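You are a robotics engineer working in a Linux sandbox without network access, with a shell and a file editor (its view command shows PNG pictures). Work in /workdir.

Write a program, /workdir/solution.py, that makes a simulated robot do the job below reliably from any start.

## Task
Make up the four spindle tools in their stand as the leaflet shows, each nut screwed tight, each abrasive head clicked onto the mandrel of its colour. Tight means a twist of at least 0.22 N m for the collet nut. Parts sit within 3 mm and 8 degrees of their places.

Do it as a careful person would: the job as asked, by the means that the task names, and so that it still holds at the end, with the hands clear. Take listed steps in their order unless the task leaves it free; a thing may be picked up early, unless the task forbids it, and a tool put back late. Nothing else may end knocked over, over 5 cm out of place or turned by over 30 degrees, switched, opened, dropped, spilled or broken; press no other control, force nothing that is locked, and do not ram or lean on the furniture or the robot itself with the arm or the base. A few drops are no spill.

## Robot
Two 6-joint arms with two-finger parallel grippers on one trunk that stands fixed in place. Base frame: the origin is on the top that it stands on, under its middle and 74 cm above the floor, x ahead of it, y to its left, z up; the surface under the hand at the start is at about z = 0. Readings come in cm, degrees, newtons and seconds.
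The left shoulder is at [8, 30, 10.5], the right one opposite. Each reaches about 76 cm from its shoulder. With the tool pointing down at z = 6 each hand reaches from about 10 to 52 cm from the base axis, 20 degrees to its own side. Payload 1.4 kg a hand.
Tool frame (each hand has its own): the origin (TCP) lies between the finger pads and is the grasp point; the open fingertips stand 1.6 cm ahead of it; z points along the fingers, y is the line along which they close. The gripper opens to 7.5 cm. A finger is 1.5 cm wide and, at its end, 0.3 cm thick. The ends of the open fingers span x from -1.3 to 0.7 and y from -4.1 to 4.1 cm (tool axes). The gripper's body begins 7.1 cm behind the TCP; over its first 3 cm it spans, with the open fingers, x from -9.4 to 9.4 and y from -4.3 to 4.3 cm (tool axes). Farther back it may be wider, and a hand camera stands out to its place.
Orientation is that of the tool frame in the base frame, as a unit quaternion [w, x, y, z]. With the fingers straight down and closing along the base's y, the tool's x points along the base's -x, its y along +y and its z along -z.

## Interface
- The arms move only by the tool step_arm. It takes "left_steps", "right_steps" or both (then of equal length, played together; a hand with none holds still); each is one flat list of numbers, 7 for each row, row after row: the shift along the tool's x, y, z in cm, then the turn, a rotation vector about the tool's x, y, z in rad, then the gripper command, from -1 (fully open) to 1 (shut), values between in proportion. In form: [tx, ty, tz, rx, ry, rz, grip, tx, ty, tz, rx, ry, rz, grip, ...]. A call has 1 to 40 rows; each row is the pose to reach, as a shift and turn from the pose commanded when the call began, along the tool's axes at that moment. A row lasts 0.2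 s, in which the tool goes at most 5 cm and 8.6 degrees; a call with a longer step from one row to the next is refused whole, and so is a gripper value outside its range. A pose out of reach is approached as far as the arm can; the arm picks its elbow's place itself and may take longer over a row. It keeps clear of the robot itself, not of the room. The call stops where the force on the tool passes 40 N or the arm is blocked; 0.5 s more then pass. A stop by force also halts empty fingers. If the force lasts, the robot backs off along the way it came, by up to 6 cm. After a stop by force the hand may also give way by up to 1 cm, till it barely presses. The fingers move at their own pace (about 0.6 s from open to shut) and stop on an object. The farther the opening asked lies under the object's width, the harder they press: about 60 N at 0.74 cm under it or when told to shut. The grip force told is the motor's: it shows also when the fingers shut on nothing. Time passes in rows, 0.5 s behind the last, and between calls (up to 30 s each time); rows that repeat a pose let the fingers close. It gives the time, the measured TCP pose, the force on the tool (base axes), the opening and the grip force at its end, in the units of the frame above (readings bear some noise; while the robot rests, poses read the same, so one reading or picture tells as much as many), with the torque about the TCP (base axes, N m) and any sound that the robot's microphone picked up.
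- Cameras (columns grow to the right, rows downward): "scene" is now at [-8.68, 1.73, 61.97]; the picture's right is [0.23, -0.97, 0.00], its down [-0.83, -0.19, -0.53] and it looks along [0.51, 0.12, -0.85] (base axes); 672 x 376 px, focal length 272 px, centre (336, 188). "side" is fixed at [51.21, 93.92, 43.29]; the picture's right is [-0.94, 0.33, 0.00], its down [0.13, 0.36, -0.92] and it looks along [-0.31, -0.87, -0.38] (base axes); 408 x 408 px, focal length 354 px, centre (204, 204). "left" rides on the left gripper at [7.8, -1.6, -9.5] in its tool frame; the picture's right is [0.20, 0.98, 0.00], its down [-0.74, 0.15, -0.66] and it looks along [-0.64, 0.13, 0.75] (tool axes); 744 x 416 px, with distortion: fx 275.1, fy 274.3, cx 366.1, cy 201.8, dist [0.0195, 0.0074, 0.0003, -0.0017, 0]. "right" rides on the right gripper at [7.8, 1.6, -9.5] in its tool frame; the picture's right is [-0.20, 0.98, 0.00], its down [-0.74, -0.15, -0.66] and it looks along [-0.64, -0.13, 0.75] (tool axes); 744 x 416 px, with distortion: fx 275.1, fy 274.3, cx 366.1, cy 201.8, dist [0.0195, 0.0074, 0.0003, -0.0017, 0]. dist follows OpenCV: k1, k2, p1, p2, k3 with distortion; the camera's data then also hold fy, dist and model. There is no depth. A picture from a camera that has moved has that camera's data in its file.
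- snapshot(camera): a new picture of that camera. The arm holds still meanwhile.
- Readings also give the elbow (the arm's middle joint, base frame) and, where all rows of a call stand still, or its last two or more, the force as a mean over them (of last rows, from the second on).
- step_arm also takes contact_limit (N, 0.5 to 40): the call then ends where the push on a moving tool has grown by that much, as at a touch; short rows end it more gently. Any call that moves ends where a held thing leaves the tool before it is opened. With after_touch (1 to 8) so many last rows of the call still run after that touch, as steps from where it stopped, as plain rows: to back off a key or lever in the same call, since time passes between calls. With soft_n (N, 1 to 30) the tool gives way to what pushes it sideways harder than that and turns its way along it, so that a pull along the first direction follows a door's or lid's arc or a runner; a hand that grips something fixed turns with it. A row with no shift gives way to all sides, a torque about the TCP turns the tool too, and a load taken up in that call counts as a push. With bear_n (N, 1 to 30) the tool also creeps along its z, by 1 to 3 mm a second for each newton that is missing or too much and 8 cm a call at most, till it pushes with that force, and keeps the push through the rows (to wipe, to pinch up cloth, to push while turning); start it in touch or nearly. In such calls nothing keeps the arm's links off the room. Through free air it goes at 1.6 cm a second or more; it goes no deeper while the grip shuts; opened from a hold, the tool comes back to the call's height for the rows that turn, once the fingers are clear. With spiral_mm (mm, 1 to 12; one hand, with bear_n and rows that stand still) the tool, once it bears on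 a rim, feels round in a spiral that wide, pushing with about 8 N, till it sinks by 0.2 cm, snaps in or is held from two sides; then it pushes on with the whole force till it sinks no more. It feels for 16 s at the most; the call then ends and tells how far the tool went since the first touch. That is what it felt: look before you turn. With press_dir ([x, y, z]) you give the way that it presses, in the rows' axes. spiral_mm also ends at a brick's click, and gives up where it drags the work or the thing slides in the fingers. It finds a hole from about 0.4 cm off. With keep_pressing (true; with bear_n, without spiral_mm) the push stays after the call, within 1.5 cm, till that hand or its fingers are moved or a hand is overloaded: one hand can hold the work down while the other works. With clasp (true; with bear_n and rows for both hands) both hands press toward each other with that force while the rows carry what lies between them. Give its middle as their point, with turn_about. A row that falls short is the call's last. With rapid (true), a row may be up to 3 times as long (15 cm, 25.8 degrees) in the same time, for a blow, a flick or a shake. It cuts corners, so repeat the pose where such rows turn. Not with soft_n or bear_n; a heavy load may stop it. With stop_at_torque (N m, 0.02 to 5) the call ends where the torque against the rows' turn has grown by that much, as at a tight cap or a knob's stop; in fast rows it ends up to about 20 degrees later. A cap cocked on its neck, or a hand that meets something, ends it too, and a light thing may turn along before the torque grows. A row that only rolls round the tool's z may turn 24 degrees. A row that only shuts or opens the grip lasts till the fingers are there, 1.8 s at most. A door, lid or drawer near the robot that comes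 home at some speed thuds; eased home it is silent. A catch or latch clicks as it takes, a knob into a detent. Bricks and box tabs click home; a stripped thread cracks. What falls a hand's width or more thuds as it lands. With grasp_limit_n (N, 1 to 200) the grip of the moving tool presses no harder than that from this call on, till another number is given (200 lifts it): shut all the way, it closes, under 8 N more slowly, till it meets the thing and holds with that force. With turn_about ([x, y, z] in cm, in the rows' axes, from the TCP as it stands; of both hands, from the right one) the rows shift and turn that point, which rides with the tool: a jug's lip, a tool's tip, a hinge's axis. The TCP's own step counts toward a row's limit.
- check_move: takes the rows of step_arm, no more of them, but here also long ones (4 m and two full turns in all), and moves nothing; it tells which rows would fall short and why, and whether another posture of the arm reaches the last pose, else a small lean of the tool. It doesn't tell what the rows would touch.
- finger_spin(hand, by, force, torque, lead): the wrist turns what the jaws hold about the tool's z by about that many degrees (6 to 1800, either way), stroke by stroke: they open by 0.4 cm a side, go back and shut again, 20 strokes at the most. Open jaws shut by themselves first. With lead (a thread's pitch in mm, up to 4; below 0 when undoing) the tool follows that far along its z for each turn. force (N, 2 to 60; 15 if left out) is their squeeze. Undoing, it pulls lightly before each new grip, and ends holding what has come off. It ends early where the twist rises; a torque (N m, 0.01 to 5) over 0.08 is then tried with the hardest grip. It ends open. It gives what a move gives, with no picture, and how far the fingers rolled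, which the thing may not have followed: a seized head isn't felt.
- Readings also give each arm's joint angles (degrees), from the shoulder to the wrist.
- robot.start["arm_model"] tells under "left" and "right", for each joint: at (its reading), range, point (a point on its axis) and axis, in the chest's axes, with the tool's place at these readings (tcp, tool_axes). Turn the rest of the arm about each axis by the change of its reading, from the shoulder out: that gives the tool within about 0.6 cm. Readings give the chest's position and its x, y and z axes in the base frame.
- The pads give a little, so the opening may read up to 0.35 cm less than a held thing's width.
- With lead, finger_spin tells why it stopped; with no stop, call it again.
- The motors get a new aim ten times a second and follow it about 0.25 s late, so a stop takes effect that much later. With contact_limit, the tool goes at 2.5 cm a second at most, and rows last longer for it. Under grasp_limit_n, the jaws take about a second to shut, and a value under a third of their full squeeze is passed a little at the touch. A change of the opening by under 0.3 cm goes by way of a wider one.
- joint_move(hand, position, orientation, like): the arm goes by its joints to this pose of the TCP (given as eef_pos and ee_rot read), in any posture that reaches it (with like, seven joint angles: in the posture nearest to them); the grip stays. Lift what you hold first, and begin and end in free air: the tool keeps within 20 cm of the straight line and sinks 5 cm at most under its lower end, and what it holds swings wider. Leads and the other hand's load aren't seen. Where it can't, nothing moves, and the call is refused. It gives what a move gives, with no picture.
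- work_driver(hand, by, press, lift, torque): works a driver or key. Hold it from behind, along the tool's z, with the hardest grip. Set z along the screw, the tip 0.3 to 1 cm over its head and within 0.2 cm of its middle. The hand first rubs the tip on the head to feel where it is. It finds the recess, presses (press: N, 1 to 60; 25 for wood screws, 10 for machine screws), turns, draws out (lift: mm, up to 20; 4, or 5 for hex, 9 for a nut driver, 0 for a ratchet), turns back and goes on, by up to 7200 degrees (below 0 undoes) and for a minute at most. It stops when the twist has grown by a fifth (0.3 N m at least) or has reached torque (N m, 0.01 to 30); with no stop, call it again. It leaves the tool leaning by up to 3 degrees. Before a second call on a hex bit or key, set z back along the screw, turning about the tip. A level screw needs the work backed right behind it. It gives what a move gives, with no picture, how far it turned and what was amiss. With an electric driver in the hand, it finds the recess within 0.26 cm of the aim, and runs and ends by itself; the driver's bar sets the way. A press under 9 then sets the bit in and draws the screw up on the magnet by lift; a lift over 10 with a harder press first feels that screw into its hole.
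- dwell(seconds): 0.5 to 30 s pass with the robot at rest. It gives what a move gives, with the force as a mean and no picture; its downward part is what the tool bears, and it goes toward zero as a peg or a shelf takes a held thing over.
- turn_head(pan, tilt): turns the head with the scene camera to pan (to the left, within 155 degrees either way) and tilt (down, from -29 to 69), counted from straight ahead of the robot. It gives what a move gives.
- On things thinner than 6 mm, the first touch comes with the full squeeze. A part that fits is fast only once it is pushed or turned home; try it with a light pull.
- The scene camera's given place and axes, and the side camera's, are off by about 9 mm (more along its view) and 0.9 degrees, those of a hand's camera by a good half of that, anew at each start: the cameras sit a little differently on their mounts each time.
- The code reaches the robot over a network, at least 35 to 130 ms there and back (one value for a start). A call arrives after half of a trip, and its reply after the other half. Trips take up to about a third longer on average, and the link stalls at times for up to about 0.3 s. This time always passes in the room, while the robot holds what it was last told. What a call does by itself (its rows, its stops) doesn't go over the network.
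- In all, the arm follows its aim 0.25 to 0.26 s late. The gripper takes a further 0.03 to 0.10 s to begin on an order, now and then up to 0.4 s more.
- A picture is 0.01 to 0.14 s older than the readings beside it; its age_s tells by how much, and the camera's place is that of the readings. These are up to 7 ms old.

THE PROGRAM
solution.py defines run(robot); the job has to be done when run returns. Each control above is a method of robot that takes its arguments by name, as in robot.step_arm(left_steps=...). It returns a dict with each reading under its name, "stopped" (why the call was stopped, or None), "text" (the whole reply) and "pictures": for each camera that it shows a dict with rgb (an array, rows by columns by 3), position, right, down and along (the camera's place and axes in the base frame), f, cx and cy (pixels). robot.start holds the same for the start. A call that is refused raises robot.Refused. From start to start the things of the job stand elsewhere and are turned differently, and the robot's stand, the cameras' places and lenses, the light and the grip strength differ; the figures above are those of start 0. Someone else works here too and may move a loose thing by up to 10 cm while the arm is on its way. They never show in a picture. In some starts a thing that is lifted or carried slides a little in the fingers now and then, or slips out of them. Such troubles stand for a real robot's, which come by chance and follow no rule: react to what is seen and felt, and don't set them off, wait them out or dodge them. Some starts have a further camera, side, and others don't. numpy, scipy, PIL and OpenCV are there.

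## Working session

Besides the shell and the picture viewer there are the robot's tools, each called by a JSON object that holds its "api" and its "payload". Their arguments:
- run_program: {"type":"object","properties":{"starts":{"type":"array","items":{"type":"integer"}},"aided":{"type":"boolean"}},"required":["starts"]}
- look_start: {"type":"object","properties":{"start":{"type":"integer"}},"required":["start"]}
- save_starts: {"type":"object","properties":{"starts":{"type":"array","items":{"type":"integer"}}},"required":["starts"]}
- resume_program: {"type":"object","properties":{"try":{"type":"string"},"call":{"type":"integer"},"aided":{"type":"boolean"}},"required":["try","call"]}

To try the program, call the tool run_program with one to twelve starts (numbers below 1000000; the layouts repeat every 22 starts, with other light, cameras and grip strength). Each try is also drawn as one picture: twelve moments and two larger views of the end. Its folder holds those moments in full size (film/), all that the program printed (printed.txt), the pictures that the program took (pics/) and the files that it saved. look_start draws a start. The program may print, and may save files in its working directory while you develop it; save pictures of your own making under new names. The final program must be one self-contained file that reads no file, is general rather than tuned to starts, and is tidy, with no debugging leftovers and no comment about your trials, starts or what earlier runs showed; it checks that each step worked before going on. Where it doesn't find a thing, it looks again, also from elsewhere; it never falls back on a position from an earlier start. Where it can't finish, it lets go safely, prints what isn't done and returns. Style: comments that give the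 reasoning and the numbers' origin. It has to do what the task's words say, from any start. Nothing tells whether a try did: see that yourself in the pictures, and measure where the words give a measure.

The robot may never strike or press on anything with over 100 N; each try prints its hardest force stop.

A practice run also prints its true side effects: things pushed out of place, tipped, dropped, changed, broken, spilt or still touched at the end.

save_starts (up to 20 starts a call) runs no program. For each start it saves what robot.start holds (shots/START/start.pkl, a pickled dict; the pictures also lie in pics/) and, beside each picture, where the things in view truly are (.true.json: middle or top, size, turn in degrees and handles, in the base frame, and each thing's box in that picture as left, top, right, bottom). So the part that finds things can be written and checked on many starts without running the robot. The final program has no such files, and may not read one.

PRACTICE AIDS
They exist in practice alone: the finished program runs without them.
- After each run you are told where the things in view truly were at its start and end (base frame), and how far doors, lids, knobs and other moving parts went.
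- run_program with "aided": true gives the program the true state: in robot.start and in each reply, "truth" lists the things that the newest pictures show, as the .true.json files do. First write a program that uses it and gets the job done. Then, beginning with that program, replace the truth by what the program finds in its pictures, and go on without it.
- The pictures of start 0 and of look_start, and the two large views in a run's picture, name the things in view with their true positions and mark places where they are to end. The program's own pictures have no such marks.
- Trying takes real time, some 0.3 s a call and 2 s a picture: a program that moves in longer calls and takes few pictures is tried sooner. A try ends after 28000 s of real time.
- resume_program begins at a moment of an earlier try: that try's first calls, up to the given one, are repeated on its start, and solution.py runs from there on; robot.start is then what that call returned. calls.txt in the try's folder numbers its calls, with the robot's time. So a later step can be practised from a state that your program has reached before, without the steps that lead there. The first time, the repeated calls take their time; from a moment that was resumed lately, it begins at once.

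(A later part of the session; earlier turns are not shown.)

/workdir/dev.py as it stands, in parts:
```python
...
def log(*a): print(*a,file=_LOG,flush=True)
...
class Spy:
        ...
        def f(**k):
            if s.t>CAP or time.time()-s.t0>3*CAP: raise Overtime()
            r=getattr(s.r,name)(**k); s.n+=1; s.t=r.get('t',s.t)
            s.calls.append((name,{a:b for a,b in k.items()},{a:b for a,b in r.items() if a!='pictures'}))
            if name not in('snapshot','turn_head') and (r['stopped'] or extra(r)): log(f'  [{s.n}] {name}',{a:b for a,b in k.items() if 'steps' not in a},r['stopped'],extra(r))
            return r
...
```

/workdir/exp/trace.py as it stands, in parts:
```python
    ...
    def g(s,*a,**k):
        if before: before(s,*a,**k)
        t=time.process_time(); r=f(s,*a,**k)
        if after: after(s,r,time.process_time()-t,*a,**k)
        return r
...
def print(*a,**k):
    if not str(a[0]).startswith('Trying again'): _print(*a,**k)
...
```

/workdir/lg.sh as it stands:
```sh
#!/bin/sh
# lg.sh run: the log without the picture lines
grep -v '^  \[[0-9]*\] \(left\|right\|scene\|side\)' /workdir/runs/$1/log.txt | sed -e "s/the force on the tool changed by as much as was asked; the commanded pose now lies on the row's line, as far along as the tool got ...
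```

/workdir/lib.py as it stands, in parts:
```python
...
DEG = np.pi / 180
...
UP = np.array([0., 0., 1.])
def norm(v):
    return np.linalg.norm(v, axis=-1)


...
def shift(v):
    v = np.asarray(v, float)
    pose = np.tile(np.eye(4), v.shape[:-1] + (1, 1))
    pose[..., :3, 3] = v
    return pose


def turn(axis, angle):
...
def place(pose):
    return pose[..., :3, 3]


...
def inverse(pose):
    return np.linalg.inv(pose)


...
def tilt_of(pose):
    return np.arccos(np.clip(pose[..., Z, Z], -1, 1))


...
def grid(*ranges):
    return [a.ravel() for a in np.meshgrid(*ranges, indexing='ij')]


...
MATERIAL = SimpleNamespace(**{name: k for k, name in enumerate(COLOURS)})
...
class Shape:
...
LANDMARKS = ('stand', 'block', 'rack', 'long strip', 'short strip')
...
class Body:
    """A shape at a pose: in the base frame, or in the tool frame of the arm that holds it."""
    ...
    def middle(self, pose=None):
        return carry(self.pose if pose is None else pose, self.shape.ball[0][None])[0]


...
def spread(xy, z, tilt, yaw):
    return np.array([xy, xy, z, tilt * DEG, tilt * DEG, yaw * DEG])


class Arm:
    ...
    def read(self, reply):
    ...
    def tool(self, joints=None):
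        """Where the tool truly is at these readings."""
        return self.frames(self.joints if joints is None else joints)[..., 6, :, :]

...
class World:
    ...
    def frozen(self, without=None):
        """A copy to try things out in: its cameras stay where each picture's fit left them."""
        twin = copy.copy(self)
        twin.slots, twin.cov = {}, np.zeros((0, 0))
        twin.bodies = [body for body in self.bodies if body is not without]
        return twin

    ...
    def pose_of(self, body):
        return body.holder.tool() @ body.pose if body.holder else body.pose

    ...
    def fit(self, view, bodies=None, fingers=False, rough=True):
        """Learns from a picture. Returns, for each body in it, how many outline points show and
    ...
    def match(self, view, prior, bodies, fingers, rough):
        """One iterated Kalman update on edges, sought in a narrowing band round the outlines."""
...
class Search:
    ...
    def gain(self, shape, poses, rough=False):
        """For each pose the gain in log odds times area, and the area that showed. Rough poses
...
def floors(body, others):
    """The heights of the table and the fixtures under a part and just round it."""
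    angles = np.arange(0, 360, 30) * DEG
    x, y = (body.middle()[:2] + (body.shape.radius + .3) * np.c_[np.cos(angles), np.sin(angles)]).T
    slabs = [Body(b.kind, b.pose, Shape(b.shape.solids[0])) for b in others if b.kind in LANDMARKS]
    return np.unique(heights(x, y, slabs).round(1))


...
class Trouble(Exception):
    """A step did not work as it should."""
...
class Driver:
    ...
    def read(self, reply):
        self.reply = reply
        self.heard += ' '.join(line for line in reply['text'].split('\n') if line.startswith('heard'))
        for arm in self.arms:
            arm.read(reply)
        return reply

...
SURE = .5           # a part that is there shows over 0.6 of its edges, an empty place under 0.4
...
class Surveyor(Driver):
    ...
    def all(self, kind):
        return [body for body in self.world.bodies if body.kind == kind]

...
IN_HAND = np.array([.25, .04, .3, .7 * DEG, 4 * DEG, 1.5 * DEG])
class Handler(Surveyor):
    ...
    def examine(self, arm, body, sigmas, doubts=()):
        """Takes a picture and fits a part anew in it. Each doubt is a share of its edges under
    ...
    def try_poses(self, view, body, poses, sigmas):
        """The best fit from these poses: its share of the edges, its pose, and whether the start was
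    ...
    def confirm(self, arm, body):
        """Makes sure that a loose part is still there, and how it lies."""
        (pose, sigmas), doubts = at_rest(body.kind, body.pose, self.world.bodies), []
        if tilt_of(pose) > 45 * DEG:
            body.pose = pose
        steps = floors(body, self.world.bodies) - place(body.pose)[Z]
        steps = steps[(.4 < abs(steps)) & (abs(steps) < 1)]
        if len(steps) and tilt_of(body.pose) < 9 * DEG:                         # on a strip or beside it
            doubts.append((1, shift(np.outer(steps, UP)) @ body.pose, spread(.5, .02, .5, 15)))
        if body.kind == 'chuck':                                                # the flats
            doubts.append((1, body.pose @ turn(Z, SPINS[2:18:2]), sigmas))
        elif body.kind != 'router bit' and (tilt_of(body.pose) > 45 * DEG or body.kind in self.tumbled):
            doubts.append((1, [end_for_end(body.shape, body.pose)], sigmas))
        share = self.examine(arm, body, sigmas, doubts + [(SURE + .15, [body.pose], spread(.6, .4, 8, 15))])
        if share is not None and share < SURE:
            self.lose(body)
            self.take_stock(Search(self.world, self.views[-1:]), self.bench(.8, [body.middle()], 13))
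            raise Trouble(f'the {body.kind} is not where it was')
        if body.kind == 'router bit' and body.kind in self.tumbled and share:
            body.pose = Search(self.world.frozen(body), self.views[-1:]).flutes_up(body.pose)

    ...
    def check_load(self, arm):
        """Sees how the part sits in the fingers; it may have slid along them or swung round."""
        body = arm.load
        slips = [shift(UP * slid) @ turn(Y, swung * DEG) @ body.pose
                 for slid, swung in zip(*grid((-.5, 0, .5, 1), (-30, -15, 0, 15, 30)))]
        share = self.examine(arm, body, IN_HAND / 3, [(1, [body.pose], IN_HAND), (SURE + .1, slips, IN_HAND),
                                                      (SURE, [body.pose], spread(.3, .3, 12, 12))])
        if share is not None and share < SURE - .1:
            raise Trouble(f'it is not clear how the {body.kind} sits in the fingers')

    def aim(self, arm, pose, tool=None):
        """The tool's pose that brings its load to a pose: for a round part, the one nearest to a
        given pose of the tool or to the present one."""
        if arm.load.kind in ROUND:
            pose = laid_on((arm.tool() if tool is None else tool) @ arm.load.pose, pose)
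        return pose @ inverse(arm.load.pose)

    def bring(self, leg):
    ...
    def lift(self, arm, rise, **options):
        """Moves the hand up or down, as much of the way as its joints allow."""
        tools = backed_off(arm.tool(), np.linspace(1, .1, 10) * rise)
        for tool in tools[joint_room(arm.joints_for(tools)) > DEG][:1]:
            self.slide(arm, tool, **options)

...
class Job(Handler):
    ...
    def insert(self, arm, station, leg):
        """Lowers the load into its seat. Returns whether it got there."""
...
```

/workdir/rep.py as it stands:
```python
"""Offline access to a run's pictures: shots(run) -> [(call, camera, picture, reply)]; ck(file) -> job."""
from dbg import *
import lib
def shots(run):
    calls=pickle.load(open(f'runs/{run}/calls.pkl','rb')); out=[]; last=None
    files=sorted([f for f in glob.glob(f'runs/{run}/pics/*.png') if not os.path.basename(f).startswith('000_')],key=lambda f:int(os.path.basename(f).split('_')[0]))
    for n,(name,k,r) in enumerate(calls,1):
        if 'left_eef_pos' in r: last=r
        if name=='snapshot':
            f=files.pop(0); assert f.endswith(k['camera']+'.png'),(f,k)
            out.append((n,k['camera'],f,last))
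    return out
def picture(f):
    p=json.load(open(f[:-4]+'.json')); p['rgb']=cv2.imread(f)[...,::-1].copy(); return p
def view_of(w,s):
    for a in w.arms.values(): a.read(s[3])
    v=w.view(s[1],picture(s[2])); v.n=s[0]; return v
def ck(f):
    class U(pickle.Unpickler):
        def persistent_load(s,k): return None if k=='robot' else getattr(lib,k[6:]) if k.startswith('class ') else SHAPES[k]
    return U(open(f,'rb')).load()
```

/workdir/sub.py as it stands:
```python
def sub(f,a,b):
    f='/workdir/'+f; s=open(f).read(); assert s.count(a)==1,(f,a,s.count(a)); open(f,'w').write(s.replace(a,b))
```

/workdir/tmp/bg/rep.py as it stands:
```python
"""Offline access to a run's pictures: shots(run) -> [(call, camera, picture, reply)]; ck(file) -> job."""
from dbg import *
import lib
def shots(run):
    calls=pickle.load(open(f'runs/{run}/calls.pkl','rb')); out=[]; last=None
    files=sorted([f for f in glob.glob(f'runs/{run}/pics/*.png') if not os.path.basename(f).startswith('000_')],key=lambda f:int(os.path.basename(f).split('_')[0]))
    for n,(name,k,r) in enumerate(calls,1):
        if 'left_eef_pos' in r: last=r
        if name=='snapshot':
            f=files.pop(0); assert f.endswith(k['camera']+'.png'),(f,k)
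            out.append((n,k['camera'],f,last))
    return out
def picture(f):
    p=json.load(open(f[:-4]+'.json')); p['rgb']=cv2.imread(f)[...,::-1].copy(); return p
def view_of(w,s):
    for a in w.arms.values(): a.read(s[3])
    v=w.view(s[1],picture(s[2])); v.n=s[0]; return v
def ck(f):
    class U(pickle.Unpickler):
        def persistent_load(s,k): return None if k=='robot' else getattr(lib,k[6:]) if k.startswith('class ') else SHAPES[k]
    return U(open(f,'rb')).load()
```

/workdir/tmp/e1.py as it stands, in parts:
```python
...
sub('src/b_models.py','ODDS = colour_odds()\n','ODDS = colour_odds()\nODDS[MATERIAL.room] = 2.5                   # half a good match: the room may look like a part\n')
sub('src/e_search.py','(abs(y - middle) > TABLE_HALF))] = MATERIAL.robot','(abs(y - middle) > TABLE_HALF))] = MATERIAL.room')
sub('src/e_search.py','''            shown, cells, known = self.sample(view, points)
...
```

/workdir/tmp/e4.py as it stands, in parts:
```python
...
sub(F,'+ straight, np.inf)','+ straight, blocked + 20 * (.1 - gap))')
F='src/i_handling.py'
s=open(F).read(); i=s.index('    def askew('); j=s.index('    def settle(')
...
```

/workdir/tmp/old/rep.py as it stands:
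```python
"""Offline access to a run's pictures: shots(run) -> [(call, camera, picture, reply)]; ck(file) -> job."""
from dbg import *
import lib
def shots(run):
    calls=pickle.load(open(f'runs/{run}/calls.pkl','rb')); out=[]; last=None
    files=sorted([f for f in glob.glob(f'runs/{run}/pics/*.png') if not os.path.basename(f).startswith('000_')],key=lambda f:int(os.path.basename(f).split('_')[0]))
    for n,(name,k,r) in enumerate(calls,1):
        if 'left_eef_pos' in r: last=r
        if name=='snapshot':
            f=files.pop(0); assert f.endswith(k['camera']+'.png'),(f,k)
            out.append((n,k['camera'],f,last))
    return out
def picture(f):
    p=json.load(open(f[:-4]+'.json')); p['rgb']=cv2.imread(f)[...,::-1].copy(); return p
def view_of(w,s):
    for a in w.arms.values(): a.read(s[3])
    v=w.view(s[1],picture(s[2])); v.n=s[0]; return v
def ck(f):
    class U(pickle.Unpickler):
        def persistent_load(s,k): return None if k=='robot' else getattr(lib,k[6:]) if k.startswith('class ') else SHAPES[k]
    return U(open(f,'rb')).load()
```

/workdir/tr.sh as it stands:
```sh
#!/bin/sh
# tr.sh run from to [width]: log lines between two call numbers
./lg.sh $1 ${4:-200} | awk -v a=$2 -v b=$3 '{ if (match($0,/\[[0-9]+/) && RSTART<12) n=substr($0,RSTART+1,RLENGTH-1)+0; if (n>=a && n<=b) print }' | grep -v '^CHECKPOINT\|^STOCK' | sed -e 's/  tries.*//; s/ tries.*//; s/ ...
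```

```bash
cd /workdir; cat > held.py <<'E'
"""held.py kinds runs...: for each picture of a held part, fits from starts slid along its axis."""
from rep import *
import re
def cases(run,kinds):
    S={s[0]:s for s in shots(run)}; cks=sorted((int(f.split('_')[-1][:-3]),f) for f in glob.glob(f'runs/{run}/leg_*.ck')+glob.glob(f'runs/{run}/screw_*.ck'))
    for l in open(f'runs/{run}/log.txt'):
        m=re.match(r'\[(\d+) t\d+\] see (.*) H \((.*?)\) t([\d.]+) y(\S+) share (\S+) -> \((.*?)\) t([\d.]+)',l)
        if not m or not any(k in m[2] for k in kinds): continue
        n=int(m[1]); job=ck([f for c,f in cks if c<n][-1]); w=job.world; arm=w.arms[S[n][1]]
        p=np.array([*map(float,m[3].split(','))]); t=float(m[4])*DEG
        C=[b for b in job.all(m[2]) if b not in job.fast]
        if not C: continue
        for a in w.arms.values(): a.read(S[n][3])
        took=None
        b=min(C,key=lambda b:norm(b.middle()-place(arm.tool())))
        b.pose=shift(p)@turn(Y,-t*np.sign(p[0])); b.holder=arm; arm.load=b
        v=view_of(w,S[n]); w.fit(v,[x for x in w.bodies if x is not b],fingers=True)
        if v.fitted: yield n,job,arm,b,v,m
if __name__=='__main__':
  for run in sys.argv[2:]:
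    for n,job,arm,b,v,m in cases(run,sys.argv[1].split(',')):
        p0=b.pose; out=[]; t=time.time()
        for s in (0,-.5,.5,1,1.5,2):
            sh,pose,_=job.try_poses(v,b,[p0@shift(-UP*s)],IN_HAND); out.append((sh,-place(inverse(p0)@pose)[Z],pose))
        ds=np.arange(-1,2.6,.25); se=Search(job.world.frozen(b),[v]); g,a=se.gain(b.shape,arm.tool()@p0@shift(-np.outer(ds,UP)))
        k=int(np.argmax([o[0] for o in out]))
        flag='*' if out[k][0]>out[0][0]+.05 and abs(out[k][1])>.3 else ' '
        print(run,n,b.kind[:6],f'log{m[6]}',flag,' '.join(f'{s:.2f}@{d:+.1f}' for s,d,_ in out),f'| colour {ds[g.argmax()]:+.2f} {g.max():.1f}/{g[4]:.1f}',flush=True)
E
export OMP_NUM_THREADS=1; time python held.py mandrel,router 031_start123 031_start131
```

```text
031_start123 286 router log0.78   0.77@+0.1 0.77@-0.5 0.87@+0.2 0.66@+0.6 0.66@+1.5 0.72@+2.0 | colour -0.25 16.9/16.6
031_start123 288 router log0.93   0.89@+0.0 0.73@-0.5 0.88@+0.1 0.86@+0.1 0.71@+1.4 0.68@+1.9 | colour +2.00 9.7/9.3
031_start123 291 router log0.94   0.88@+0.0 0.80@-1.1 0.86@-0.1 0.78@+0.6 0.75@+1.4 0.78@+2.0 | colour +0.75 12.7/11.3
031_start123 307 red ma log0.73 * 0.67@-0.0 0.61@+1.0 0.78@+1.8 0.90@+2.1 0.91@+2.3 0.93@+2.4 | colour +2.50 20.1/4.3
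031_start123 309 red ma log0.8 * 0.85@+0.0 0.75@-0.4 0.84@+1.9 0.93@+2.3 0.94@+2.4 0.96@+2.5 | colour +2.50 18.1/7.8
031_start123 313 red ma log0.82   0.83@+0.2 0.80@-0.0 0.79@+0.4 0.79@+0.7 0.75@+1.0 0.70@+1.4 | colour +0.75 13.2/12.5
031_start123 315 red ma log0.26 * 0.27@-0.1 0.32@-0.7 0.23@+0.5 0.30@+0.7 0.23@+1.3 0.17@+1.8 | colour -0.75 -0.1/-2.5
031_start123 330 blue m log0.95   0.88@-0.0 0.92@-0.1 0.55@+0.8 0.54@+1.0 0.52@+1.6 0.52@+2.0 | colour -0.25 19.0/18.8
031_start123 353 yellow log0.92   0.88@+0.1 0.90@+0.0 0.82@+0.2 0.58@+0.9 0.62@+1.6 0.60@+1.7 | colour +0.00 18.1/18.1
031_start123 355 yellow log0.93   0.89@+0.1 0.91@+0.0 0.62@+0.6 0.61@+0.8 0.57@+1.5 0.61@+2.0 | colour +0.75 17.0/14.9
031_start123 359 yellow log0.91   0.88@+0.0 0.85@+0.0 0.68@+0.5 0.64@+1.0 0.62@+1.6 0.58@+2.0 | colour +0.75 17.1/15.7
031_start123 374 red ma log0.98   0.95@+0.1 0.94@+0.0 0.92@+0.1 0.93@+0.1 0.64@+1.4 0.65@+1.9 | colour +0.00 25.9/25.9
031_start123 376 red ma log0.98   0.95@+0.0 0.95@+0.0 0.92@+0.0 0.72@+0.6 0.67@+1.1 0.64@+2.0 | colour +2.50 2.8/1.7
031_start123 379 red ma log0.98   0.95@+0.0 0.92@-0.0 0.90@+0.0 0.69@+0.9 0.69@+1.4 0.64@+1.9 | colour +2.50 2.3/0.2
031_start123 396 blue m logNone   0.00@-0.0 0.00@-0.5 0.00@+0.5 0.00@+1.0 0.00@+1.5 0.00@+2.0 | colour -1.00 -1.8/-4.0
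031_start123 398 blue m log0.05   0.06@-0.0 0.04@-0.5 0.05@+0.5 0.05@+1.0 0.05@+1.5 0.04@+2.0 | colour -1.00 -12.3/-14.2
031_start123 413 blue m log0.98   0.92@-0.0 0.93@-0.2 0.91@+0.3 0.87@+0.6 0.78@+1.1 0.72@+1.5 | colour +0.25 6.9/5.7
031_start123 415 blue m log0.98   0.88@+0.0 0.90@-0.2 0.91@+0.3 0.90@+0.6 0.74@+1.1 0.72@+1.6 | colour +0.00 7.0/7.0
031_start123 417 blue m log0.97   0.91@+0.0 0.90@-0.2 0.91@+0.2 0.89@+0.6 0.84@+1.1 0.78@+1.6 | colour +0.00 6.8/6.8
031_start131 332 router log0.76   0.72@+0.0 0.68@-0.6 0.78@+0.1 0.75@+0.2 0.58@+1.6 0.57@+1.9 | colour -0.50 20.4/20.1
031_start131 352 router log0.85   0.83@+0.0 0.75@+0.1 0.63@+0.5 0.63@+0.8 0.59@+1.4 0.58@+1.9 | colour +2.25 16.1/12.2
031_start131 354 router log0.79   0.74@-0.0 0.63@-0.3 0.71@+0.1 0.64@+0.4 0.62@+1.4 0.66@+2.0 | colour +0.75 13.6/13.5
031_start131 357 router log0.86   0.71@-0.1 0.65@-0.5 0.82@+0.1 0.76@+1.1 0.81@+1.3 0.75@+2.0 | colour +0.75 15.1/14.2
031_start131 361 router log0.87   0.80@+0.0 0.62@-0.5 0.76@+0.1 0.73@+1.1 0.80@+1.5 0.79@+1.6 | colour +0.75 15.5/14.8
031_start131 377 red ma log0.89   0.84@+0.0 0.78@-0.1 0.80@+0.1 0.58@+0.9 0.60@+1.2 0.52@+2.0 | colour +0.00 14.2/14.2
031_start131 402 blue m log0.95   0.89@+0.1 0.87@+0.0 0.82@+0.3 0.53@+0.9 0.52@+1.6 0.54@+2.1 | colour +1.00 16.6/15.5
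031_start131 404 blue m log0.95   0.89@+0.1 0.91@+0.1 0.91@+0.3 0.88@+0.4 0.72@+0.6 0.55@+2.1 | colour +1.00 19.1/18.4
031_start131 407 blue m log0.96   0.90@+0.2 0.86@+0.0 0.90@+0.2 0.91@+0.3 0.59@+1.6 0.56@+1.8 | colour +0.00 19.2/19.2
031_start131 409 blue m log0.93   0.88@+0.2 0.89@+0.0 0.89@+0.2 0.72@+0.5 0.59@+1.0 0.57@+1.8 | colour +0.00 19.6/19.6
031_start131 423 yellow log0.84   0.79@+0.1 0.74@-0.0 0.83@+0.2 0.70@+0.4 0.58@+1.6 0.55@+1.7 | colour -0.25 17.1/17.0
031_start131 425 yellow log0.89   0.84@+0.2 0.81@+0.1 0.85@+0.4 0.85@+0.6 0.72@+0.9 0.54@+1.7 | colour +0.00 17.7/17.7
031_start131 429 yellow log0.89   0.86@+0.1 0.83@+0.0 0.89@+0.2 0.72@+0.5 0.64@+1.0 0.56@+1.8 | colour +0.00 20.6/20.6
031_start131 431 yellow log0.86   0.84@+0.1 0.84@-0.0 0.88@+0.2 0.87@+0.3 0.61@+1.3 0.56@+1.7 | colour +0.00 20.9/20.9
031_start131 447 red ma log0.95   0.91@+0.1 0.91@+0.0 0.88@+0.1 0.71@+0.4 0.53@+1.0 0.45@+1.8 | colour +0.00 20.0/20.0
031_start131 449 red ma log0.92   0.88@+0.0 0.93@-0.0 0.91@+0.0 0.86@+0.1 0.62@+0.5 0.50@+1.1 | colour +0.00 21.3/21.3
031_start131 485 red ma log0.93   0.83@-0.1 0.80@-0.1 0.86@+0.0 0.84@+0.1 0.45@+1.1 0.37@+2.0 | colour +0.25 13.6/12.2
031_start131 487 red ma log0.92   0.84@-0.0 0.84@-0.1 0.83@+0.0 0.86@+0.1 0.56@+1.1 0.40@+1.9 | colour +0.25 13.5/13.2
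031_start131 502 red ma log0.99   0.95@-0.0 0.91@-0.0 0.95@-0.0 0.81@+0.1 0.56@+1.5 0.57@+1.8 | colour +0.00 22.1/22.1
031_start131 504 red ma log0.95   0.91@+0.0 0.90@-0.0 0.78@+0.1 0.79@+0.1 0.66@+1.0 0.64@+2.0 | colour +0.00 16.7/16.7
031_start131 508 red ma log1.0   0.93@+0.0 0.91@-0.1 0.77@+0.1 0.67@+1.0 0.67@+1.6 0.66@+2.0 | colour -0.25 17.0/16.6
real	0m45.317s
user	0m43.898s
sys	0m1.146s
```

```bash
cd /workdir; export OMP_NUM_THREADS=1; sed -i 's/for s in (0,-.5,.5,1,1.5,2):/for s in (0,.5,1,1.5,2,2.5):/' held.py; (python held.py router,mandrel $(ls runs | grep '^02[89]') > tmp/h1.txt 2>&1 & python held.py router,mandrel $(ls runs | grep '^03[01]') > tmp/h2.txt 2>&1; wait); cat tmp/h1.txt tmp/h2.txt | wc -l; cat tmp/h1.txt tmp/h2.txt | grep '\*\|Error'
```

```text
465
028_start16 311 router log0.81 * 0.75@+0.1 0.70@-0.1 0.68@+0.2 0.87@+0.3 0.74@+2.2 0.75@+2.3 | colour +1.00 8.6/7.3
028_start18 306 yellow log0.85 * 0.75@+0.1 0.81@+0.2 0.84@+0.4 0.60@+0.9 0.61@+1.9 0.60@+2.4 | colour +0.00 19.2/19.2
028_start5 455 red ma log0.81 * 0.75@-0.0 0.87@+0.3 0.78@+0.5 0.77@+0.7 0.58@+1.2 0.54@+2.6 | colour +0.00 14.6/14.6
028_start9 320 yellow log0.9 * 0.84@-0.1 0.84@+0.2 0.90@+0.4 0.68@+0.5 0.58@+1.4 0.61@+2.3 | colour +0.00 17.3/17.3
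029_start23 281 router log0.72 * 0.68@-0.1 0.75@+0.1 0.71@+1.1 0.76@+1.2 0.78@+1.6 0.75@+2.0 | colour -0.50 16.1/12.8
029_start23 287 router log0.82 * 0.73@+0.0 0.79@+0.1 0.75@+1.1 0.76@+1.2 0.77@+2.0 0.82@+2.1 | colour +0.75 13.5/12.0
029_start23 300 red ma log0.89 * 0.79@+0.2 0.82@+0.2 0.89@+0.7 0.85@+0.9 0.68@+1.6 0.60@+2.1 | colour +0.00 15.4/15.4
029_start23 352 yellow log0.86 * 0.78@+0.0 0.81@+0.2 0.83@+0.3 0.70@+0.8 0.61@+1.7 0.55@+2.6 | colour +0.00 15.8/15.8
029_start27 267 red ma log0.88 * 0.77@+0.1 0.87@+0.3 0.81@+0.6 0.82@+0.7 0.69@+1.0 0.66@+1.7 | colour +0.00 12.8/12.8
029_start27 269 red ma log0.87 * 0.82@-0.0 0.85@+0.3 0.87@+0.6 0.79@+0.7 0.58@+2.1 0.59@+2.4 | colour +0.00 14.4/14.4
029_start27 309 yellow log0.85 * 0.81@-0.0 0.85@+0.3 0.86@+0.4 0.87@+0.6 0.66@+0.9 0.54@+2.5 | colour -0.50 15.9/13.6
029_start33 265 router log0.77 * 0.70@-0.3 0.67@-0.2 0.70@+0.9 0.72@+1.3 0.75@+1.8 0.73@+2.3 | colour -0.25 11.9/10.0
029_start36 281 router log0.8 * 0.77@-0.0 0.83@+0.4 0.81@+1.1 0.79@+1.4 0.84@+1.8 0.85@+2.4 | colour +0.00 16.9/16.9
030_start26 392 router log0.74 * 0.65@-0.1 0.79@+0.5 0.65@+0.6 0.66@+1.5 0.62@+2.0 0.70@+2.6 | colour +0.00 7.3/7.3
030_start35 368 yellow log0.82 * 0.79@+0.0 0.86@+0.2 0.89@+0.4 0.78@+0.5 0.54@+2.0 0.52@+2.0 | colour -0.25 18.1/18.0
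030_start39 297 red ma log0.84 * 0.68@+0.0 0.79@+0.3 0.56@+0.7 0.53@+1.5 0.54@+2.1 0.52@+2.5 | colour +0.00 11.1/11.1
031_start112 410 yellow log0.89 * 0.83@-0.1 0.81@-0.0 0.89@+0.4 0.64@+0.6 0.61@+1.9 0.58@+2.4 | colour +0.00 16.5/16.5
031_start112 549 router log0.75 * 0.72@+0.2 0.73@+0.5 0.79@+1.0 0.74@+1.5 0.67@+2.0 0.71@+2.5 | colour +0.50 3.9/1.7
031_start123 307 red ma log0.73 * 0.67@-0.0 0.65@+0.6 0.88@+2.1 0.89@+2.3 0.95@+2.4 0.95@+2.5 | colour +2.50 20.1/4.3
031_start123 309 red ma log0.8 * 0.85@+0.0 0.88@+2.0 0.77@+2.2 0.94@+2.4 0.95@+2.5 0.94@+2.5 | colour +2.50 18.1/7.8
031_start131 357 router log0.86 * 0.71@-0.1 0.77@+0.1 0.76@+1.1 0.80@+1.5 0.75@+2.0 0.72@+2.4 | colour +0.75 15.1/14.2
031_start131 431 yellow log0.86 * 0.84@+0.1 0.85@+0.3 0.89@+0.4 0.58@+1.2 0.59@+1.8 0.55@+2.3 | colour +0.00 20.9/20.9
```

```bash
cd /workdir; grep -m1 '^STOCK' runs/031_start125/log.txt | tr '|' '\n' | grep 'collet\|stand'; ./tr.sh 031_start125 186 226 170; echo; ./tr.sh 031_start131 244 272 170
```

```text
STOCK stand (28.06,2.55,0.00) t0.0 y0.1 
 collet (48.41,29.94,0.00) t0.0 y63.2 
 collet (19.52,45.38,0.00) t0.0 y104.0 
 collet (26.41,43.28,0.00) t0.0 y75.0 
 collet (28.35,19.62,0.00) t0.0 y-9.7 
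[189 t411] took (0.76,-0.00,3.77) t163.8 y138.8 w2.28 F[-2.3, -2.7, -0.2] T[0.04, -0.01, 0.03]
[191 t412] see collet H (0.73,-0.00,3.78) t163.4 y138.8 share 0.91 -> (26.36,43.23,3.02) t0.7 y74.9
[192 t414] INJECT DROP collet (30.46,45.81,7.99) t9.1 y75.4
TROUBLE [194] the collet slipped out of the fingers
[194 t416] LOSE collet (30.44,45.81,7.99) t9.1 y75.4
[194 t416] RESTOCK {'collet': 1} ['(30.44,45.81,7.99) t9.1 y75.4']
  search collet 0s (42,54,4.3) t177 g61 m2.2 s0.71
[203 t432] stock taken; missing {}
[203 t432] leg collet (42.38,54.18,4.34) t176.9 y103.0 left lean-136 cost inf 
[203 t432] leg collet (48.41,29.97,-0.00) t0.1 y63.2 left lean20 cost 1.6 
[205 t437] see collet (48.32,30.06,-0.00) t0.1 y63.2 share 0.85
[207 t438] see collet (48.52,30.02,-0.00) t0.1 y63.2 share 0.84
[212 t445] took (0.84,-0.00,3.68) t160.1 y118.3 w2.21 F[-3.8, 0.1, 1.3] T[-0.06, -0.03, 0.06]
[214 t446] see collet H (0.88,0.00,3.63) t159.9 y118.3 share 0.94 -> (48.31,30.00,2.83) t0.7 y63.1
[216 t451] see collet H (0.92,0.00,3.60) t159.8 y118.3 share 0.96 -> (27.88,-0.85,12.75) t0.3 y9.9
[219 t453] see collet H (0.93,-0.00,3.58) t159.6 y118.2 share 0.97 -> (27.98,-0.99,11.68) t0.4 y9.9
  [220] step_arm {'contact_limit': 9} stopped in row 6 (left hand): TOUCH ["stopped in row 6 (left hand): TOUCH"]
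[220 t456] INSERT collet True (28.05,-0.93,9.27) t0.3 y10.0 seat (28.08,-1.00,8.84) t0.0 y0.0 w2.21 F[2.3, -4.6, 4.0] T[0.03, 0.1, 0.03]
[223 t459] see collet (28.07,-0.98,8.86) t0.4 y10.0 share 0.88
[223 t459] SEATED collet True [-0.01  0.02  0.02] tilt 0.4
[223 t459] leg collet (42.78,53.97,4.21) t173.9 y102.8 left lean-136 cost inf 
[223 t459] leg collet (28.44,19.52,0.00) t0.0 y-9.7 left lean32 cost 2.1 
[225 t463] see collet (28.39,19.35,0.00) t0.0 y-9.7 share 0.63

[244 t480] took (0.88,0.00,3.63) t159.8 y-108.7 w2.27 F[2.7, 0.8, 2.3] T[-0.01, 0.09, 0.04]
[246 t482] see collet H (0.83,0.00,3.64) t159.4 y-108.7 share 0.94 -> (24.84,-17.49,3.13) t0.4 y2.6
[248 t488] see collet H (0.83,0.00,3.67) t158.9 y-108.6 share 0.85 -> (33.23,-18.22,12.82) t0.3 y-50.1
[252 t491] see collet H (0.85,0.00,3.68) t158.4 y-108.6 share 0.9 -> (33.04,-18.32,11.63) t0.4 y-50.3
[253 t493] INSERT collet True (33.00,-18.27,9.24) t0.3 y-49.9 seat (33.06,-18.35,8.82) t0.0 y0.0 w2.27 F[2.7, 1.1, 5.1] T[0.01, 0.1, -0.01]
[256 t496] see collet (33.06,-18.32,8.81) t0.2 y-49.9 share 0.82
[256 t496] SEATED collet True [-0.01  0.03 -0.01] tilt 0.2
[256 t496] leg collet (69.96,19.10,0.83) t76.3 y69.1 left lean-136 cost inf 
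[256 t496] leg collet (69.96,19.10,0.83) t76.3 y69.1 left lean124 cost 11.9 RELAY
[260 t515] see collet (70.29,19.13,0.73) t82.7 y65.9 share 0.64
[260 t515] leg collet (70.29,19.13,0.73) t82.7 y65.9 left lean-136 cost inf 
TROUBLE [260] there is no sure way to the collet
[260 t515] leg collet (70.29,19.13,0.73) t82.7 y65.9 left lean-136 cost inf 
[260 t515] leg collet (70.29,19.13,0.73) t82.7 y65.9 left lean132 cost 17.3 ASKEW 15 w3.0
[263 t520] see collet (73.54,17.28,1.17) t93.8 y57.3 share 0.82
[263 t520] leg collet (73.54,17.28,1.17) t93.8 y57.3 left lean-45 cost 16.0 ASKEW 0 w2.4
[266 t525] see collet (73.80,17.10,1.24) t95.3 y62.2 share 0.74
[266 t525] leg collet (73.80,17.10,1.24) t95.3 y62.2 left lean-45 cost 16.6 ASKEW 20 w3.0
[269 t530] see collet (73.66,17.24,1.20) t94.1 y57.3 share 0.88
```

```bash
cd /workdir; cat src/c_pictures.py; ./build.sh; for n in 100 110 115 120; do echo $n $(awk -v n=$n 'length>n' lib.py | wc -l); done; python -m pyflakes lib.py 2>&1 | head; python -m pycodestyle --version 2>&1 | head -1
```

```text
# ---------------------------------------------------------------------------------------------
# Pictures, and what the models would look like in them.
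# ---------------------------------------------------------------------------------------------

class Rays:
    """Rays from one eye, with the first surface that each meets: the table, or a body."""

    def __init__(self, eye, directions, scene=(), table=True):
        self.eye, self.directions = eye, directions
        sinking = (directions[:, Z] < -1e-3) & table
        self.depth = np.where(sinking, -eye[Z] / np.minimum(directions[:, Z], -1e-3), 1e3)
        self.material = np.full(len(directions), MATERIAL.table)
        self.index = np.full(len(directions), -1)
        self.normal = np.tile(UP, (len(directions), 1))
        for index, (body, pose) in enumerate(scene):
            self.add(body.shape, pose, index)

    def add(self, shape, pose, index=0):
        def passing(eye, directions, centre, radius):
            offset = centre - eye
            along = directions @ offset
            return np.flatnonzero((offset @ offset - along**2 < radius**2) & (along > -radius))

        axes = pose[:3, :3]
        near = passing(self.eye, self.directions, place(pose) + axes @ shape.ball[0], shape.ball[1])
        if not len(near):
            return
        eye, directions = (self.eye - place(pose)) @ axes, self.directions[near] @ axes
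        for solid in shape.solids:
            close = passing(eye, directions, *solid.ball)
            if not len(close):
                continue
            rate = directions[close] @ solid.planes[:, :3].T + 1e-12
            depth = -(solid.planes[:, :3] @ eye + solid.planes[:, 3]) / rate
            entries = np.where(rate < 0, depth, -1e9)
            entry, leave = entries.max(1), np.where(rate >= 0, depth, 1e9).min(1)
            hit = (0 < entry) & (entry < leave) & (entry < self.depth[near[close]])
            rays = near[close[hit]]
            self.depth[rays], self.material[rays], self.index[rays] = entry[hit], solid.material, index
            self.normal[rays] = solid.planes[entries[hit].argmax(1), :3] @ axes.T

    def points(self):
        return self.eye + self.directions * self.depth[:, None]


class View:
    """One picture, with the arms' readings at the time. World.stage gives it its pose."""

    def __init__(self, camera, picture, postures):
        self.camera, self.postures = camera, postures
        self.rgb = np.ascontiguousarray(picture['rgb'], np.uint8)
        self.size = np.array(self.rgb.shape[1::-1])
        self.focal = np.array([picture['f'], picture.get('fy', picture['f'])])
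        self.centre = np.array([picture['cx'], picture['cy']])
        self.lens = np.array(picture.get('dist', np.zeros(5)), float)
        self.told = shift(picture['position'])
        axes = np.transpose([picture[name] for name in ('right', 'down', 'along')])
        self.told[:3, :3] = Rotation.from_matrix(axes).as_matrix()
        self.pose, self.frames, self.cells, self.fitted = self.told, None, None, False

    def project(self, points):
        """Pixels of points; those behind the camera land far outside the picture."""
        local = (points - place(self.pose)) @ self.pose[:3, :3]
        depth = np.maximum(local[..., Z], .3)
        x, y = np.clip(local[..., X] / depth, -3, 3), np.clip(local[..., Y] / depth, -3, 3)
        k1, k2, p1, p2 = self.lens[:4]
        square = x * x + y * y
        gain = 1 + square * (k1 + k2 * square) + 2 * (p1 * y + p2 * x)
        pixels = np.stack([x * gain + p2 * square, y * gain + p1 * square], -1)
        return np.where(local[..., Z:] > .3, pixels * self.focal + self.centre, -3000)

    def directions(self, pixels):
        matrix = np.vstack([np.c_[np.diag(self.focal), self.centre], UP])
        flat = cv2.undistortPoints(pixels.astype(float).reshape(-1, 1, 2), matrix, self.lens)[:, 0]
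        return unit(np.c_[flat, np.ones(len(flat))] @ self.pose[:3, :3].T)

    def cast(self, pixels, scene):
        return Rays(place(self.pose), self.directions(pixels), scene)

    def lattice(self, stride):
        rows, columns = grid(*[np.arange(stride // 2, n, stride) for n in self.size[::-1]])
        return np.c_[columns, rows]

    def shows(self, pixels, margin=2):
        return ((pixels > margin) & (pixels < self.size - 1 - margin)).all(-1)

    def cells_at(self, pixels):
        pixels = np.clip(pixels + .5, 0, self.size - 1).astype(np.int32)
        return self.cells[pixels[..., 1], pixels[..., 0]]

    def flow(self, points):
        """How the pixels of points move with a twist of space: n x 2 x 6."""
        moved = self.project(points[:, None] + .01 * np.eye(3)) - self.project(points)[:, None]
        by_shift = np.swapaxes(moved, 1, 2) / .01
        return np.concatenate([by_shift, np.cross(points[:, None], by_shift)], -1)

    def outline(self, scene, wanted, spacing):
        """Evenly spaced points on the visible edges of some bodies, with what lies each side."""
        eye, found = place(self.pose), []
        for index in wanted:
            body, pose = scene[index]
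            local_eye = (eye - place(pose)) @ pose[:3, :3]
            facing = np.einsum('efk,ek->ef', body.shape.flanks, local_eye - body.shape.edges[:, 0]) > 0
            edges = body.shape.edges[facing.any(1) & (body.shape.sharp | ~facing.all(1))]
            # Long edges are cut into pieces of 2 cm, since near pieces look longer than far ones.
            pieces = np.ceil(norm(edges[:, 1] - edges[:, 0]) / 2).astype(int)
            edge = np.repeat(np.arange(len(edges)), pieces)
            run = (edges[edge, 1] - edges[edge, 0]) / pieces[edge, None]
            start = edges[edge, 0] + run * (np.arange(len(edge)) - np.searchsorted(edge, edge))[:, None]
            sight = start + run / 2 - local_eye
            count = norm(np.cross(run, sight)) / np.maximum(norm(sight), 4)**2 * self.focal[0] / spacing
            marks = np.arange(.5, count.sum())
            k = np.searchsorted(count.cumsum(), marks)
            points = start[k] + run[k] * ((count.cumsum()[k] - marks) / count[k])[:, None]
            found.append((np.full(len(k), index), points, carry(pose, points),
                          carry(pose, points + .01 * unit(run[k]))))
        index, local, points, ahead = map(np.concatenate, zip(*found))
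        pixels = self.project(points)
        keep = np.flatnonzero(self.shows(pixels, 5))
        if not len(keep):
            return None
        normals = unit(self.project(ahead[keep]) - pixels[keep])[:, ::-1] * (1, -1)
        beside = self.directions(np.vstack([pixels[keep] - 1.5 * normals, pixels[keep] + 1.5 * normals]))
        rays = Rays(eye, np.vstack([unit(points[keep] - eye), beside]), scene)
        behind = norm(points[keep] - eye) - rays.depth.reshape(3, -1)
        sides, facets = rays.material.reshape(3, -1)[1:], rays.normal.reshape(3, -1, 3)[1:]
        visible = (behind[0] < .04) & (behind.max(0) < 1.2) & (sides != MATERIAL.robot).all(0)
        visible &= (sides[0] != sides[1]) | ((facets[0] * facets[1]).sum(1) < .7)
        keep = keep[visible]
        if not len(keep):
            return None
        return SimpleNamespace(index=index[keep], local=local[keep], normals=normals[visible],
                               sides=sides[:, visible])

    def edges_near(self, pixels, outline, doubt):
        """For each outline point, the likeliest edge along its normal: offset and quality."""
        offsets = np.arange(-1, 1.001, 1 / 32) * 16
        offsets = offsets[abs(offsets) <= min(2.5 * doubt.max(), 13) + 3]
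        line = pixels[:, None] + offsets[:, None] * outline.normals[:, None]
        along = outline.normals[:, None, ::-1] * (1, -1)
        # Three lines average the grain, and the square root evens it between dark and bright.
        profile = np.mean([cv2.remap(self.rgb, (line + k * along).astype(np.float32), None, cv2.INTER_LINEAR,
                                     borderMode=cv2.BORDER_REPLICATE) for k in (-1, 0, 1)], 0)
        profile = 12 * np.sqrt(profile + 8)
        slope = norm(profile[:, 2:] - profile[:, :-2])
        before, peak, after, offsets = slope[:, 2:-4], slope[:, 3:-3], slope[:, 4:-2], offsets[4:-4]
        cells = self.cells_at(line)
        fits = np.minimum(ODDS[outline.sides[0, :, None], cells[:, :-8]] / 2, 1)
        fits += np.minimum(ODDS[outline.sides[1, :, None], cells[:, 8:]] / 2, 1)
        quality = np.clip((peak - 3) / 10, 0, 1) * (.2 + .4 * fits) * (peak >= before) * (peak > after)
        best = (quality * np.exp(-.5 * (offsets / doubt[:, None])**2)).argmax(1)
        before, peak, after, quality = [a[np.arange(len(best)), best] for a in (before, peak, after, quality)]
        fine = np.clip(.25 * (after - before) / (2 * peak - before - after + 1e-6), -.25, .25)
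        return offsets[best] + fine, quality * (abs(offsets[best]) < 3 * doubt)


100 168
110 67
115 31
120 13
python3.13: No module named pyflakes
python3.13: No module named pycodestyle
```

```bash
cd /workdir; cp -r src tmp/src_031b; python - <<'E'
from sub import sub
sub('src/e_search.py','''    """The heights of the table and the fixtures under a part and just round it."""
''','''    """The heights of the table and the fixtures, pegs aside, under a part and just round it."""
''')
sub('src/e_search.py','''    slabs = [Body(b.kind, b.pose, Shape(b.shape.solids[0])) for b in others if b.kind in LANDMARKS]
''','''    flat = (MATERIAL.blue, MATERIAL.grey)
    slabs = [Body(b.kind, b.pose, Shape(*[s for s in b.shape.solids if s.material in flat]))
             for b in others if b.kind in LANDMARKS]
''')
sub('src/i_handling.py','''        steps = steps[(.4 < abs(steps)) & (abs(steps) < 1)]
        if len(steps) and tilt_of(body.pose) < 9 * DEG:                         # on a strip or beside it
''','''        steps = steps[(.3 < abs(steps)) & (abs(steps) < 1)]
        if len(steps) and tilt_of(body.pose) < 9 * DEG:     # on a strip or the stand's foot, or beside it
''')
sub('src/i_handling.py','''        if body.kind == 'chuck':                                                # the flats
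''','''        if body.kind == 'chuck':                            # which way its flats face
''')
sub('src/i_handling.py','''        """Sees how the part sits in the fingers; it may have slid along them or swung round."""
        body = arm.load
        slips = [shift(UP * slid) @ turn(Y, swung * DEG) @ body.pose
                 for slid, swung in zip(*grid((-.5, 0, .5, 1), (-30, -15, 0, 15, 30)))]
        share = self.examine(arm, body, IN_HAND / 3, [(1, [body.pose], IN_HAND), (SURE + .1, slips, IN_HAND),
                                                      (SURE, [body.pose], spread(.3, .3, 12, 12))])
        if share is not None and share < SURE - .1:
            raise Trouble(f'it is not clear how the {body.kind} sits in the fingers')
''','''        """Sees how the part sits in the fingers; it may have slid along them or swung round.
        If it has sunk, the hand rises by as much."""
        body, before = arm.load, self.world.pose_of(arm.load)
        slips = [shift(UP * slid) @ turn(Y, swung * DEG) @ body.pose
                 for slid, swung in zip(*grid((-.5, 0, .5, 1), (-30, -15, 0, 15, 30)))]
        doubts = [(1, [body.pose], IN_HAND), (SURE + .1, slips, IN_HAND),
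                  (SURE, [body.pose], spread(.3, .3, 12, 12))]
        if body.kind.endswith('mandrel'):   # its long sides still fit when it has slid along itself
            doubts.insert(1, (.9, body.pose @ shift(np.outer((.7, 1.4, 2.1), -UP)), IN_HAND))
        share = self.examine(arm, body, IN_HAND / 3, doubts)
        if share is not None and share < SURE - .1:
            raise Trouble(f'it is not clear how the {body.kind} sits in the fingers')
        sunk = place(before - self.world.pose_of(body))[Z]
        if sunk > .7:
            self.lift(arm, sunk)
''')
E
./build.sh; cp lib.py tmp/lib_prewrap.py; for f in src/*.py; do awk -v f=$f 'length>110 {print substr(f,5,1) ":" NR ":" $0}' $f; done
```

```text
b:173:    'leaflet': Shape(Solid([(x + thick, y, z) for x, z in ((-.3, 0), (14.85, 26.3))     # A3, leaning 30 degrees
b:222:                 lathe([(5.8, 0), (5.8, 5.2)], 'robot', sides=12), lathe([(3.6, 0), (3.6, 10)], 'robot', sides=12),
b:223:                 *[box((x - 4.3, x + 4.3), (y - 11.2, y + 11.2), (0, 6.1), 'robot') for x, y, _ in BASES.values()])
d:49:        return shift(BASES[self.name] + self.ZEROS_SHIFT @ self.errors[self.ZERO]) @ as_pose(self.errors[self.BASE])
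d:73:        return np.hstack([by_joint + np.pad(self.ZEROS_SHIFT, ((0, 3), (0, 0))), by_joint * gravity_torque(frames),
d:213:        moves = np.vstack([flow @ sways[k] for flow, k in zip(view.flow(rays.points()[chosen]), rays.index[chosen])])
d:223:            best, scatter = elite.mean(0), np.linalg.cholesky(1.5 * np.cov(elite.T) + 1e-5 * np.eye(len(best)))
d:237:            seen, step, cov = self.match(view, prior, self.bodies if bodies is None else bodies, fingers, rough)
e:32:                          np.ptp(flat, axis=0).prod() * len(hits) / len(aims) * rarity[kept] / rarity[kept].mean()))
e:67:            rays.material[(rays.index < 0) & ((x < TABLE_FRONT) | (abs(y - middle) > TABLE_HALF))] = MATERIAL.room
e:99:                shown &= (material != MATERIAL.felt) | (known == MATERIAL.blue)     # else it does not stand out
e:100:                weight = shown * areas[sight, :probes] * np.minimum(1, 40 / distance[batch, None])  # far views blur
e:101:                gain[batch] += (weight * np.clip(ODDS[material, cells] - ODDS[known, cells], worst, 4)).mean(1)
e:141:            gain[gaps(starts[:, None, :3] + UP * .5, 0, [(shape, found[-1].pose)], -FAR) < .15 * shape.radius] = 0
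e:179:        counts, shares = np.transpose([world.fit(view, [body]).get(body, (0, 0)) for view in views] + [(1, 0)])
e:202:            likely = [*likely, *shift(hub) @ turn(Z, np.arange(20, 360, 20) * DEG) @ shift(-hub) @ lying[0].pose]
f:48:    (low, high), (sure_low, sure_high) = ((np.where(inside > margin, y, FAR).min(1), np.where(inside > margin, y, -FAR).max(1))
f:85:    gap = (ups * place(grasps)[:, None]).sum(-1) - lowest + (SLANTS[:, Z, :3] @ hand[:, :3].T - hand[:, 3]).min(1)
f:109:    return any(gaps(carry(a.pose, np.outer((.2, .5, .8), UP * a.shape.height)), 0, [(b.shape, b.pose)], -FAR) < .2
f:116:    return np.min([gaps(carry(inverse(frame) @ frames[:, 6], hand[:, :3]), hand[:, 3], [(shape, np.eye(4))], -99)
f:117:                   for frame, shape in [(np.eye(4), KEEP_OUT)] + [(frames[:, k], s) for k, s in OWN_LIMBS.items()]], 0)
f:123:    found = arm.joints_for(np.array([nudged(tool, np.r_[7 * UP, across * lean * DEG]) for lean in range(0, 41, 5)]))
f:157:        """What an arm may run into: the things, and the other arm. To be without that is to have it parked."""
f:162:        limbs += [(shape, frames[6] @ shift((0, side * other.width / 2, 0))) for side, shape in FINGERS.items()]
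f:194:            tight, roomy = ((gap > (end_gaps - .2 * abs(end_gaps) - .05 + growth * norm(off)).min(1).clip(max=most)).all()
f:206:                (half, _), (gap, low) = (self.clearance(arm, joints + part * steps, width, load) for part in (.5, 1))
f:207:                worth = np.minimum(gap, half + .3) + .15 * low.clip(max=OVERHEAD + 2) - 2 * norm(joints + steps - towards)
f:208:                joints = joints + steps[np.where(joint_room(joints + steps) > 3 * DEG, worth, -np.inf).argmax()]
f:213:            for way in sorted(ways, key=lambda way: abs(np.diff([start, *way, goal], axis=0)).max(1).sum() + .2 * len(way)):
f:214:                best, found = max((best, found), (grade([start, *way, goal]), way + [goal]), key=lambda b: b[0])
f:243:            joints, hurry = around + (random.normal(size=(4000, 6)) * (6, 14, 14, 18, 10, 15) - (0, 10, 5, 0, 0, 0)) * DEG, .4
f:245:        keep = (cameras[:, Z, Z] < -.4) & (place(cameras)[:, Z] > OVERHEAD + 7) & (joint_room(joints) > 3 * DEG)
f:247:        worth = np.vstack([worth_seeing(points, batch, near, screens) for batch in np.array_split(cameras, 30)])
f:274:            cost[able] = np.where(gap > .1, 8 / room + .25 / np.clip(gap, .1, 1) + straight, blocked + 20 * (.1 - gap))
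f:280:            around = self.clearance(arm, joints[None], width + 2 * gap, without=(body, self.world.other(arm)))[0][0]
h:29:        return {kind: count - len(self.all(kind)) for kind, count in NEEDED.items() if count > len(self.all(kind))}
h:58:                self.planner.clutter = [Body('leaflet', self.stand.pose @ shift((16, y, 0))) for y in (-40, 0, 40)]
h:70:            if found.share > SURE and not any(b.kind == found.body.kind or overlap(b, found.body) for b in self.world.bodies):
h:79:        body, share = max((search.check('leaflet', pose, sigmas) for pose in best), key=lambda found: found[1])
h:85:        return np.vstack([carry(b.pose, b.shape.solids[0].points) for b in self.world.bodies if b.kind in LANDMARKS])
h:146:            shown, cells, known = search.sample(view, carry(self.stand.pose, np.c_[0 * up - 3.2, y + along, up]))
h:217:            if body.kind in NEEDED and body not in self.fast and not body.holder and count > 30 and share < .4:
i:48:            return [resting(body.shape, *spot, np.pi / 2, heading, 0) for spot in spots for heading in SPINS[::6]]
i:60:        corner = np.outer(-np.sign(leans) * np.cos(leans), (-.34, .66)).max(1)      # the tip's edges, at z = 1.66
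i:89:                                       onward=np.full(len(SPINS), np.inf)) for pose in self.relays(body, lying)]
i:98:        others = [(b.shape, b.pose) for b in self.world.bodies if b.kind in NEEDED and b is not body and not b.holder]
i:99:        points = carry(shift(np.outer((.7, 1.5, 2.5, 4), UP)) @ body.pose, probes_of(body.shape)[0][::10].reshape(-1, 3))
i:116:            total, to = min(((here + p.cost + p.onward[:, None], p) for p in places), key=lambda plan: plan[0].min())
i:137:                grasps = inverse(body.pose) @ tools @ turn(Y, pitch) @ turn(X, roll) @ DOWN @ shift(np.c_[x, 0 * x, z])
i:156:                    vars(leg).update(arm=arm, grasp=grasps[k], width=widths[k], square=False, last=False, cost=cost[k])
i:157:                rows = (np.repeat(rows[best], 80, 0) + scatter * (high - low) * random.normal(size=(800, 6))).clip(low, high)
i:227:        ring = body.middle() + np.array([(r * np.cos(a), r * np.sin(a), 0) for r in (2, 8) for a in SPINS[::3]])
i:237:            if change > 1 or (change > .3 and np.isinf(self.planner.strain(leg.arm, body, tool[None], rise, leg.width))):
i:244:            opening = self.planner.opening(leg.arm, body, leg.arm.joints_for(body.pose @ leg.grasp), leg.width)
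i:251:            stopped = self.slide(leg.arm, backed_off(tool, .3), .8, contact_limit=2 * TOUCH) or self.settle(leg.arm, tool)
i:344:        options += [option(shift(spot) @ lying, 30 + off[slant]) for spot in self.free_spots(body) if len(slant)]
i:346:            way = np.isfinite(cost) and self.planner.path(arm, arm.joints_for(backed_off(pose @ grasp, rise)), arm.width)
j:118:        points = station.mouth(CHUCK) + np.array([(x, y, z) for x, y, z in zip(*grid((-3, 3), (-3, 3), (0, 6, 12)))])
j:156:                best = max(best, (count - 2 * cost[run].max() - 2 * lean, arm, grasps[run]), key=lambda b: b[0])
j:187:                fine = np.array([np.interp(np.arange(0, len(joints) - 1, .3), range(len(joints)), q) for q in joints.T]).T
j:209:        return super().homes(kind) + [s.seat(len(s.parts)) for s in self.stations if s.kinds[len(s.parts):][:1] == [kind]]
j:212:        return sorted((body for body in self.all(kind) if body not in self.fast), key=lambda body: -body.middle()[Y])
j:219:            parts, wanting = self.loose(kind), [station for station in stations if station.kinds[level] == kind]
j:221:                if norm((body.middle() - station.mouth(CHUCK))[:2]) < 3.6 and body.middle()[Z] > STAND_TOP - 1:
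j:260:        waiting = [s for s in self.stations if len(s.parts) == level < len(s.kinds) and (s.tight or level < HEAD)]
j:261:        fallen = [(s, body) for s in waiting for body in self.loose(s.kinds[level]) if level < HEAD and s.holds(body)]
j:311:            tool, left = station.kinds[-1 if len(station.kinds) > HEAD else SHANK], station.kinds[len(station.parts):]
```

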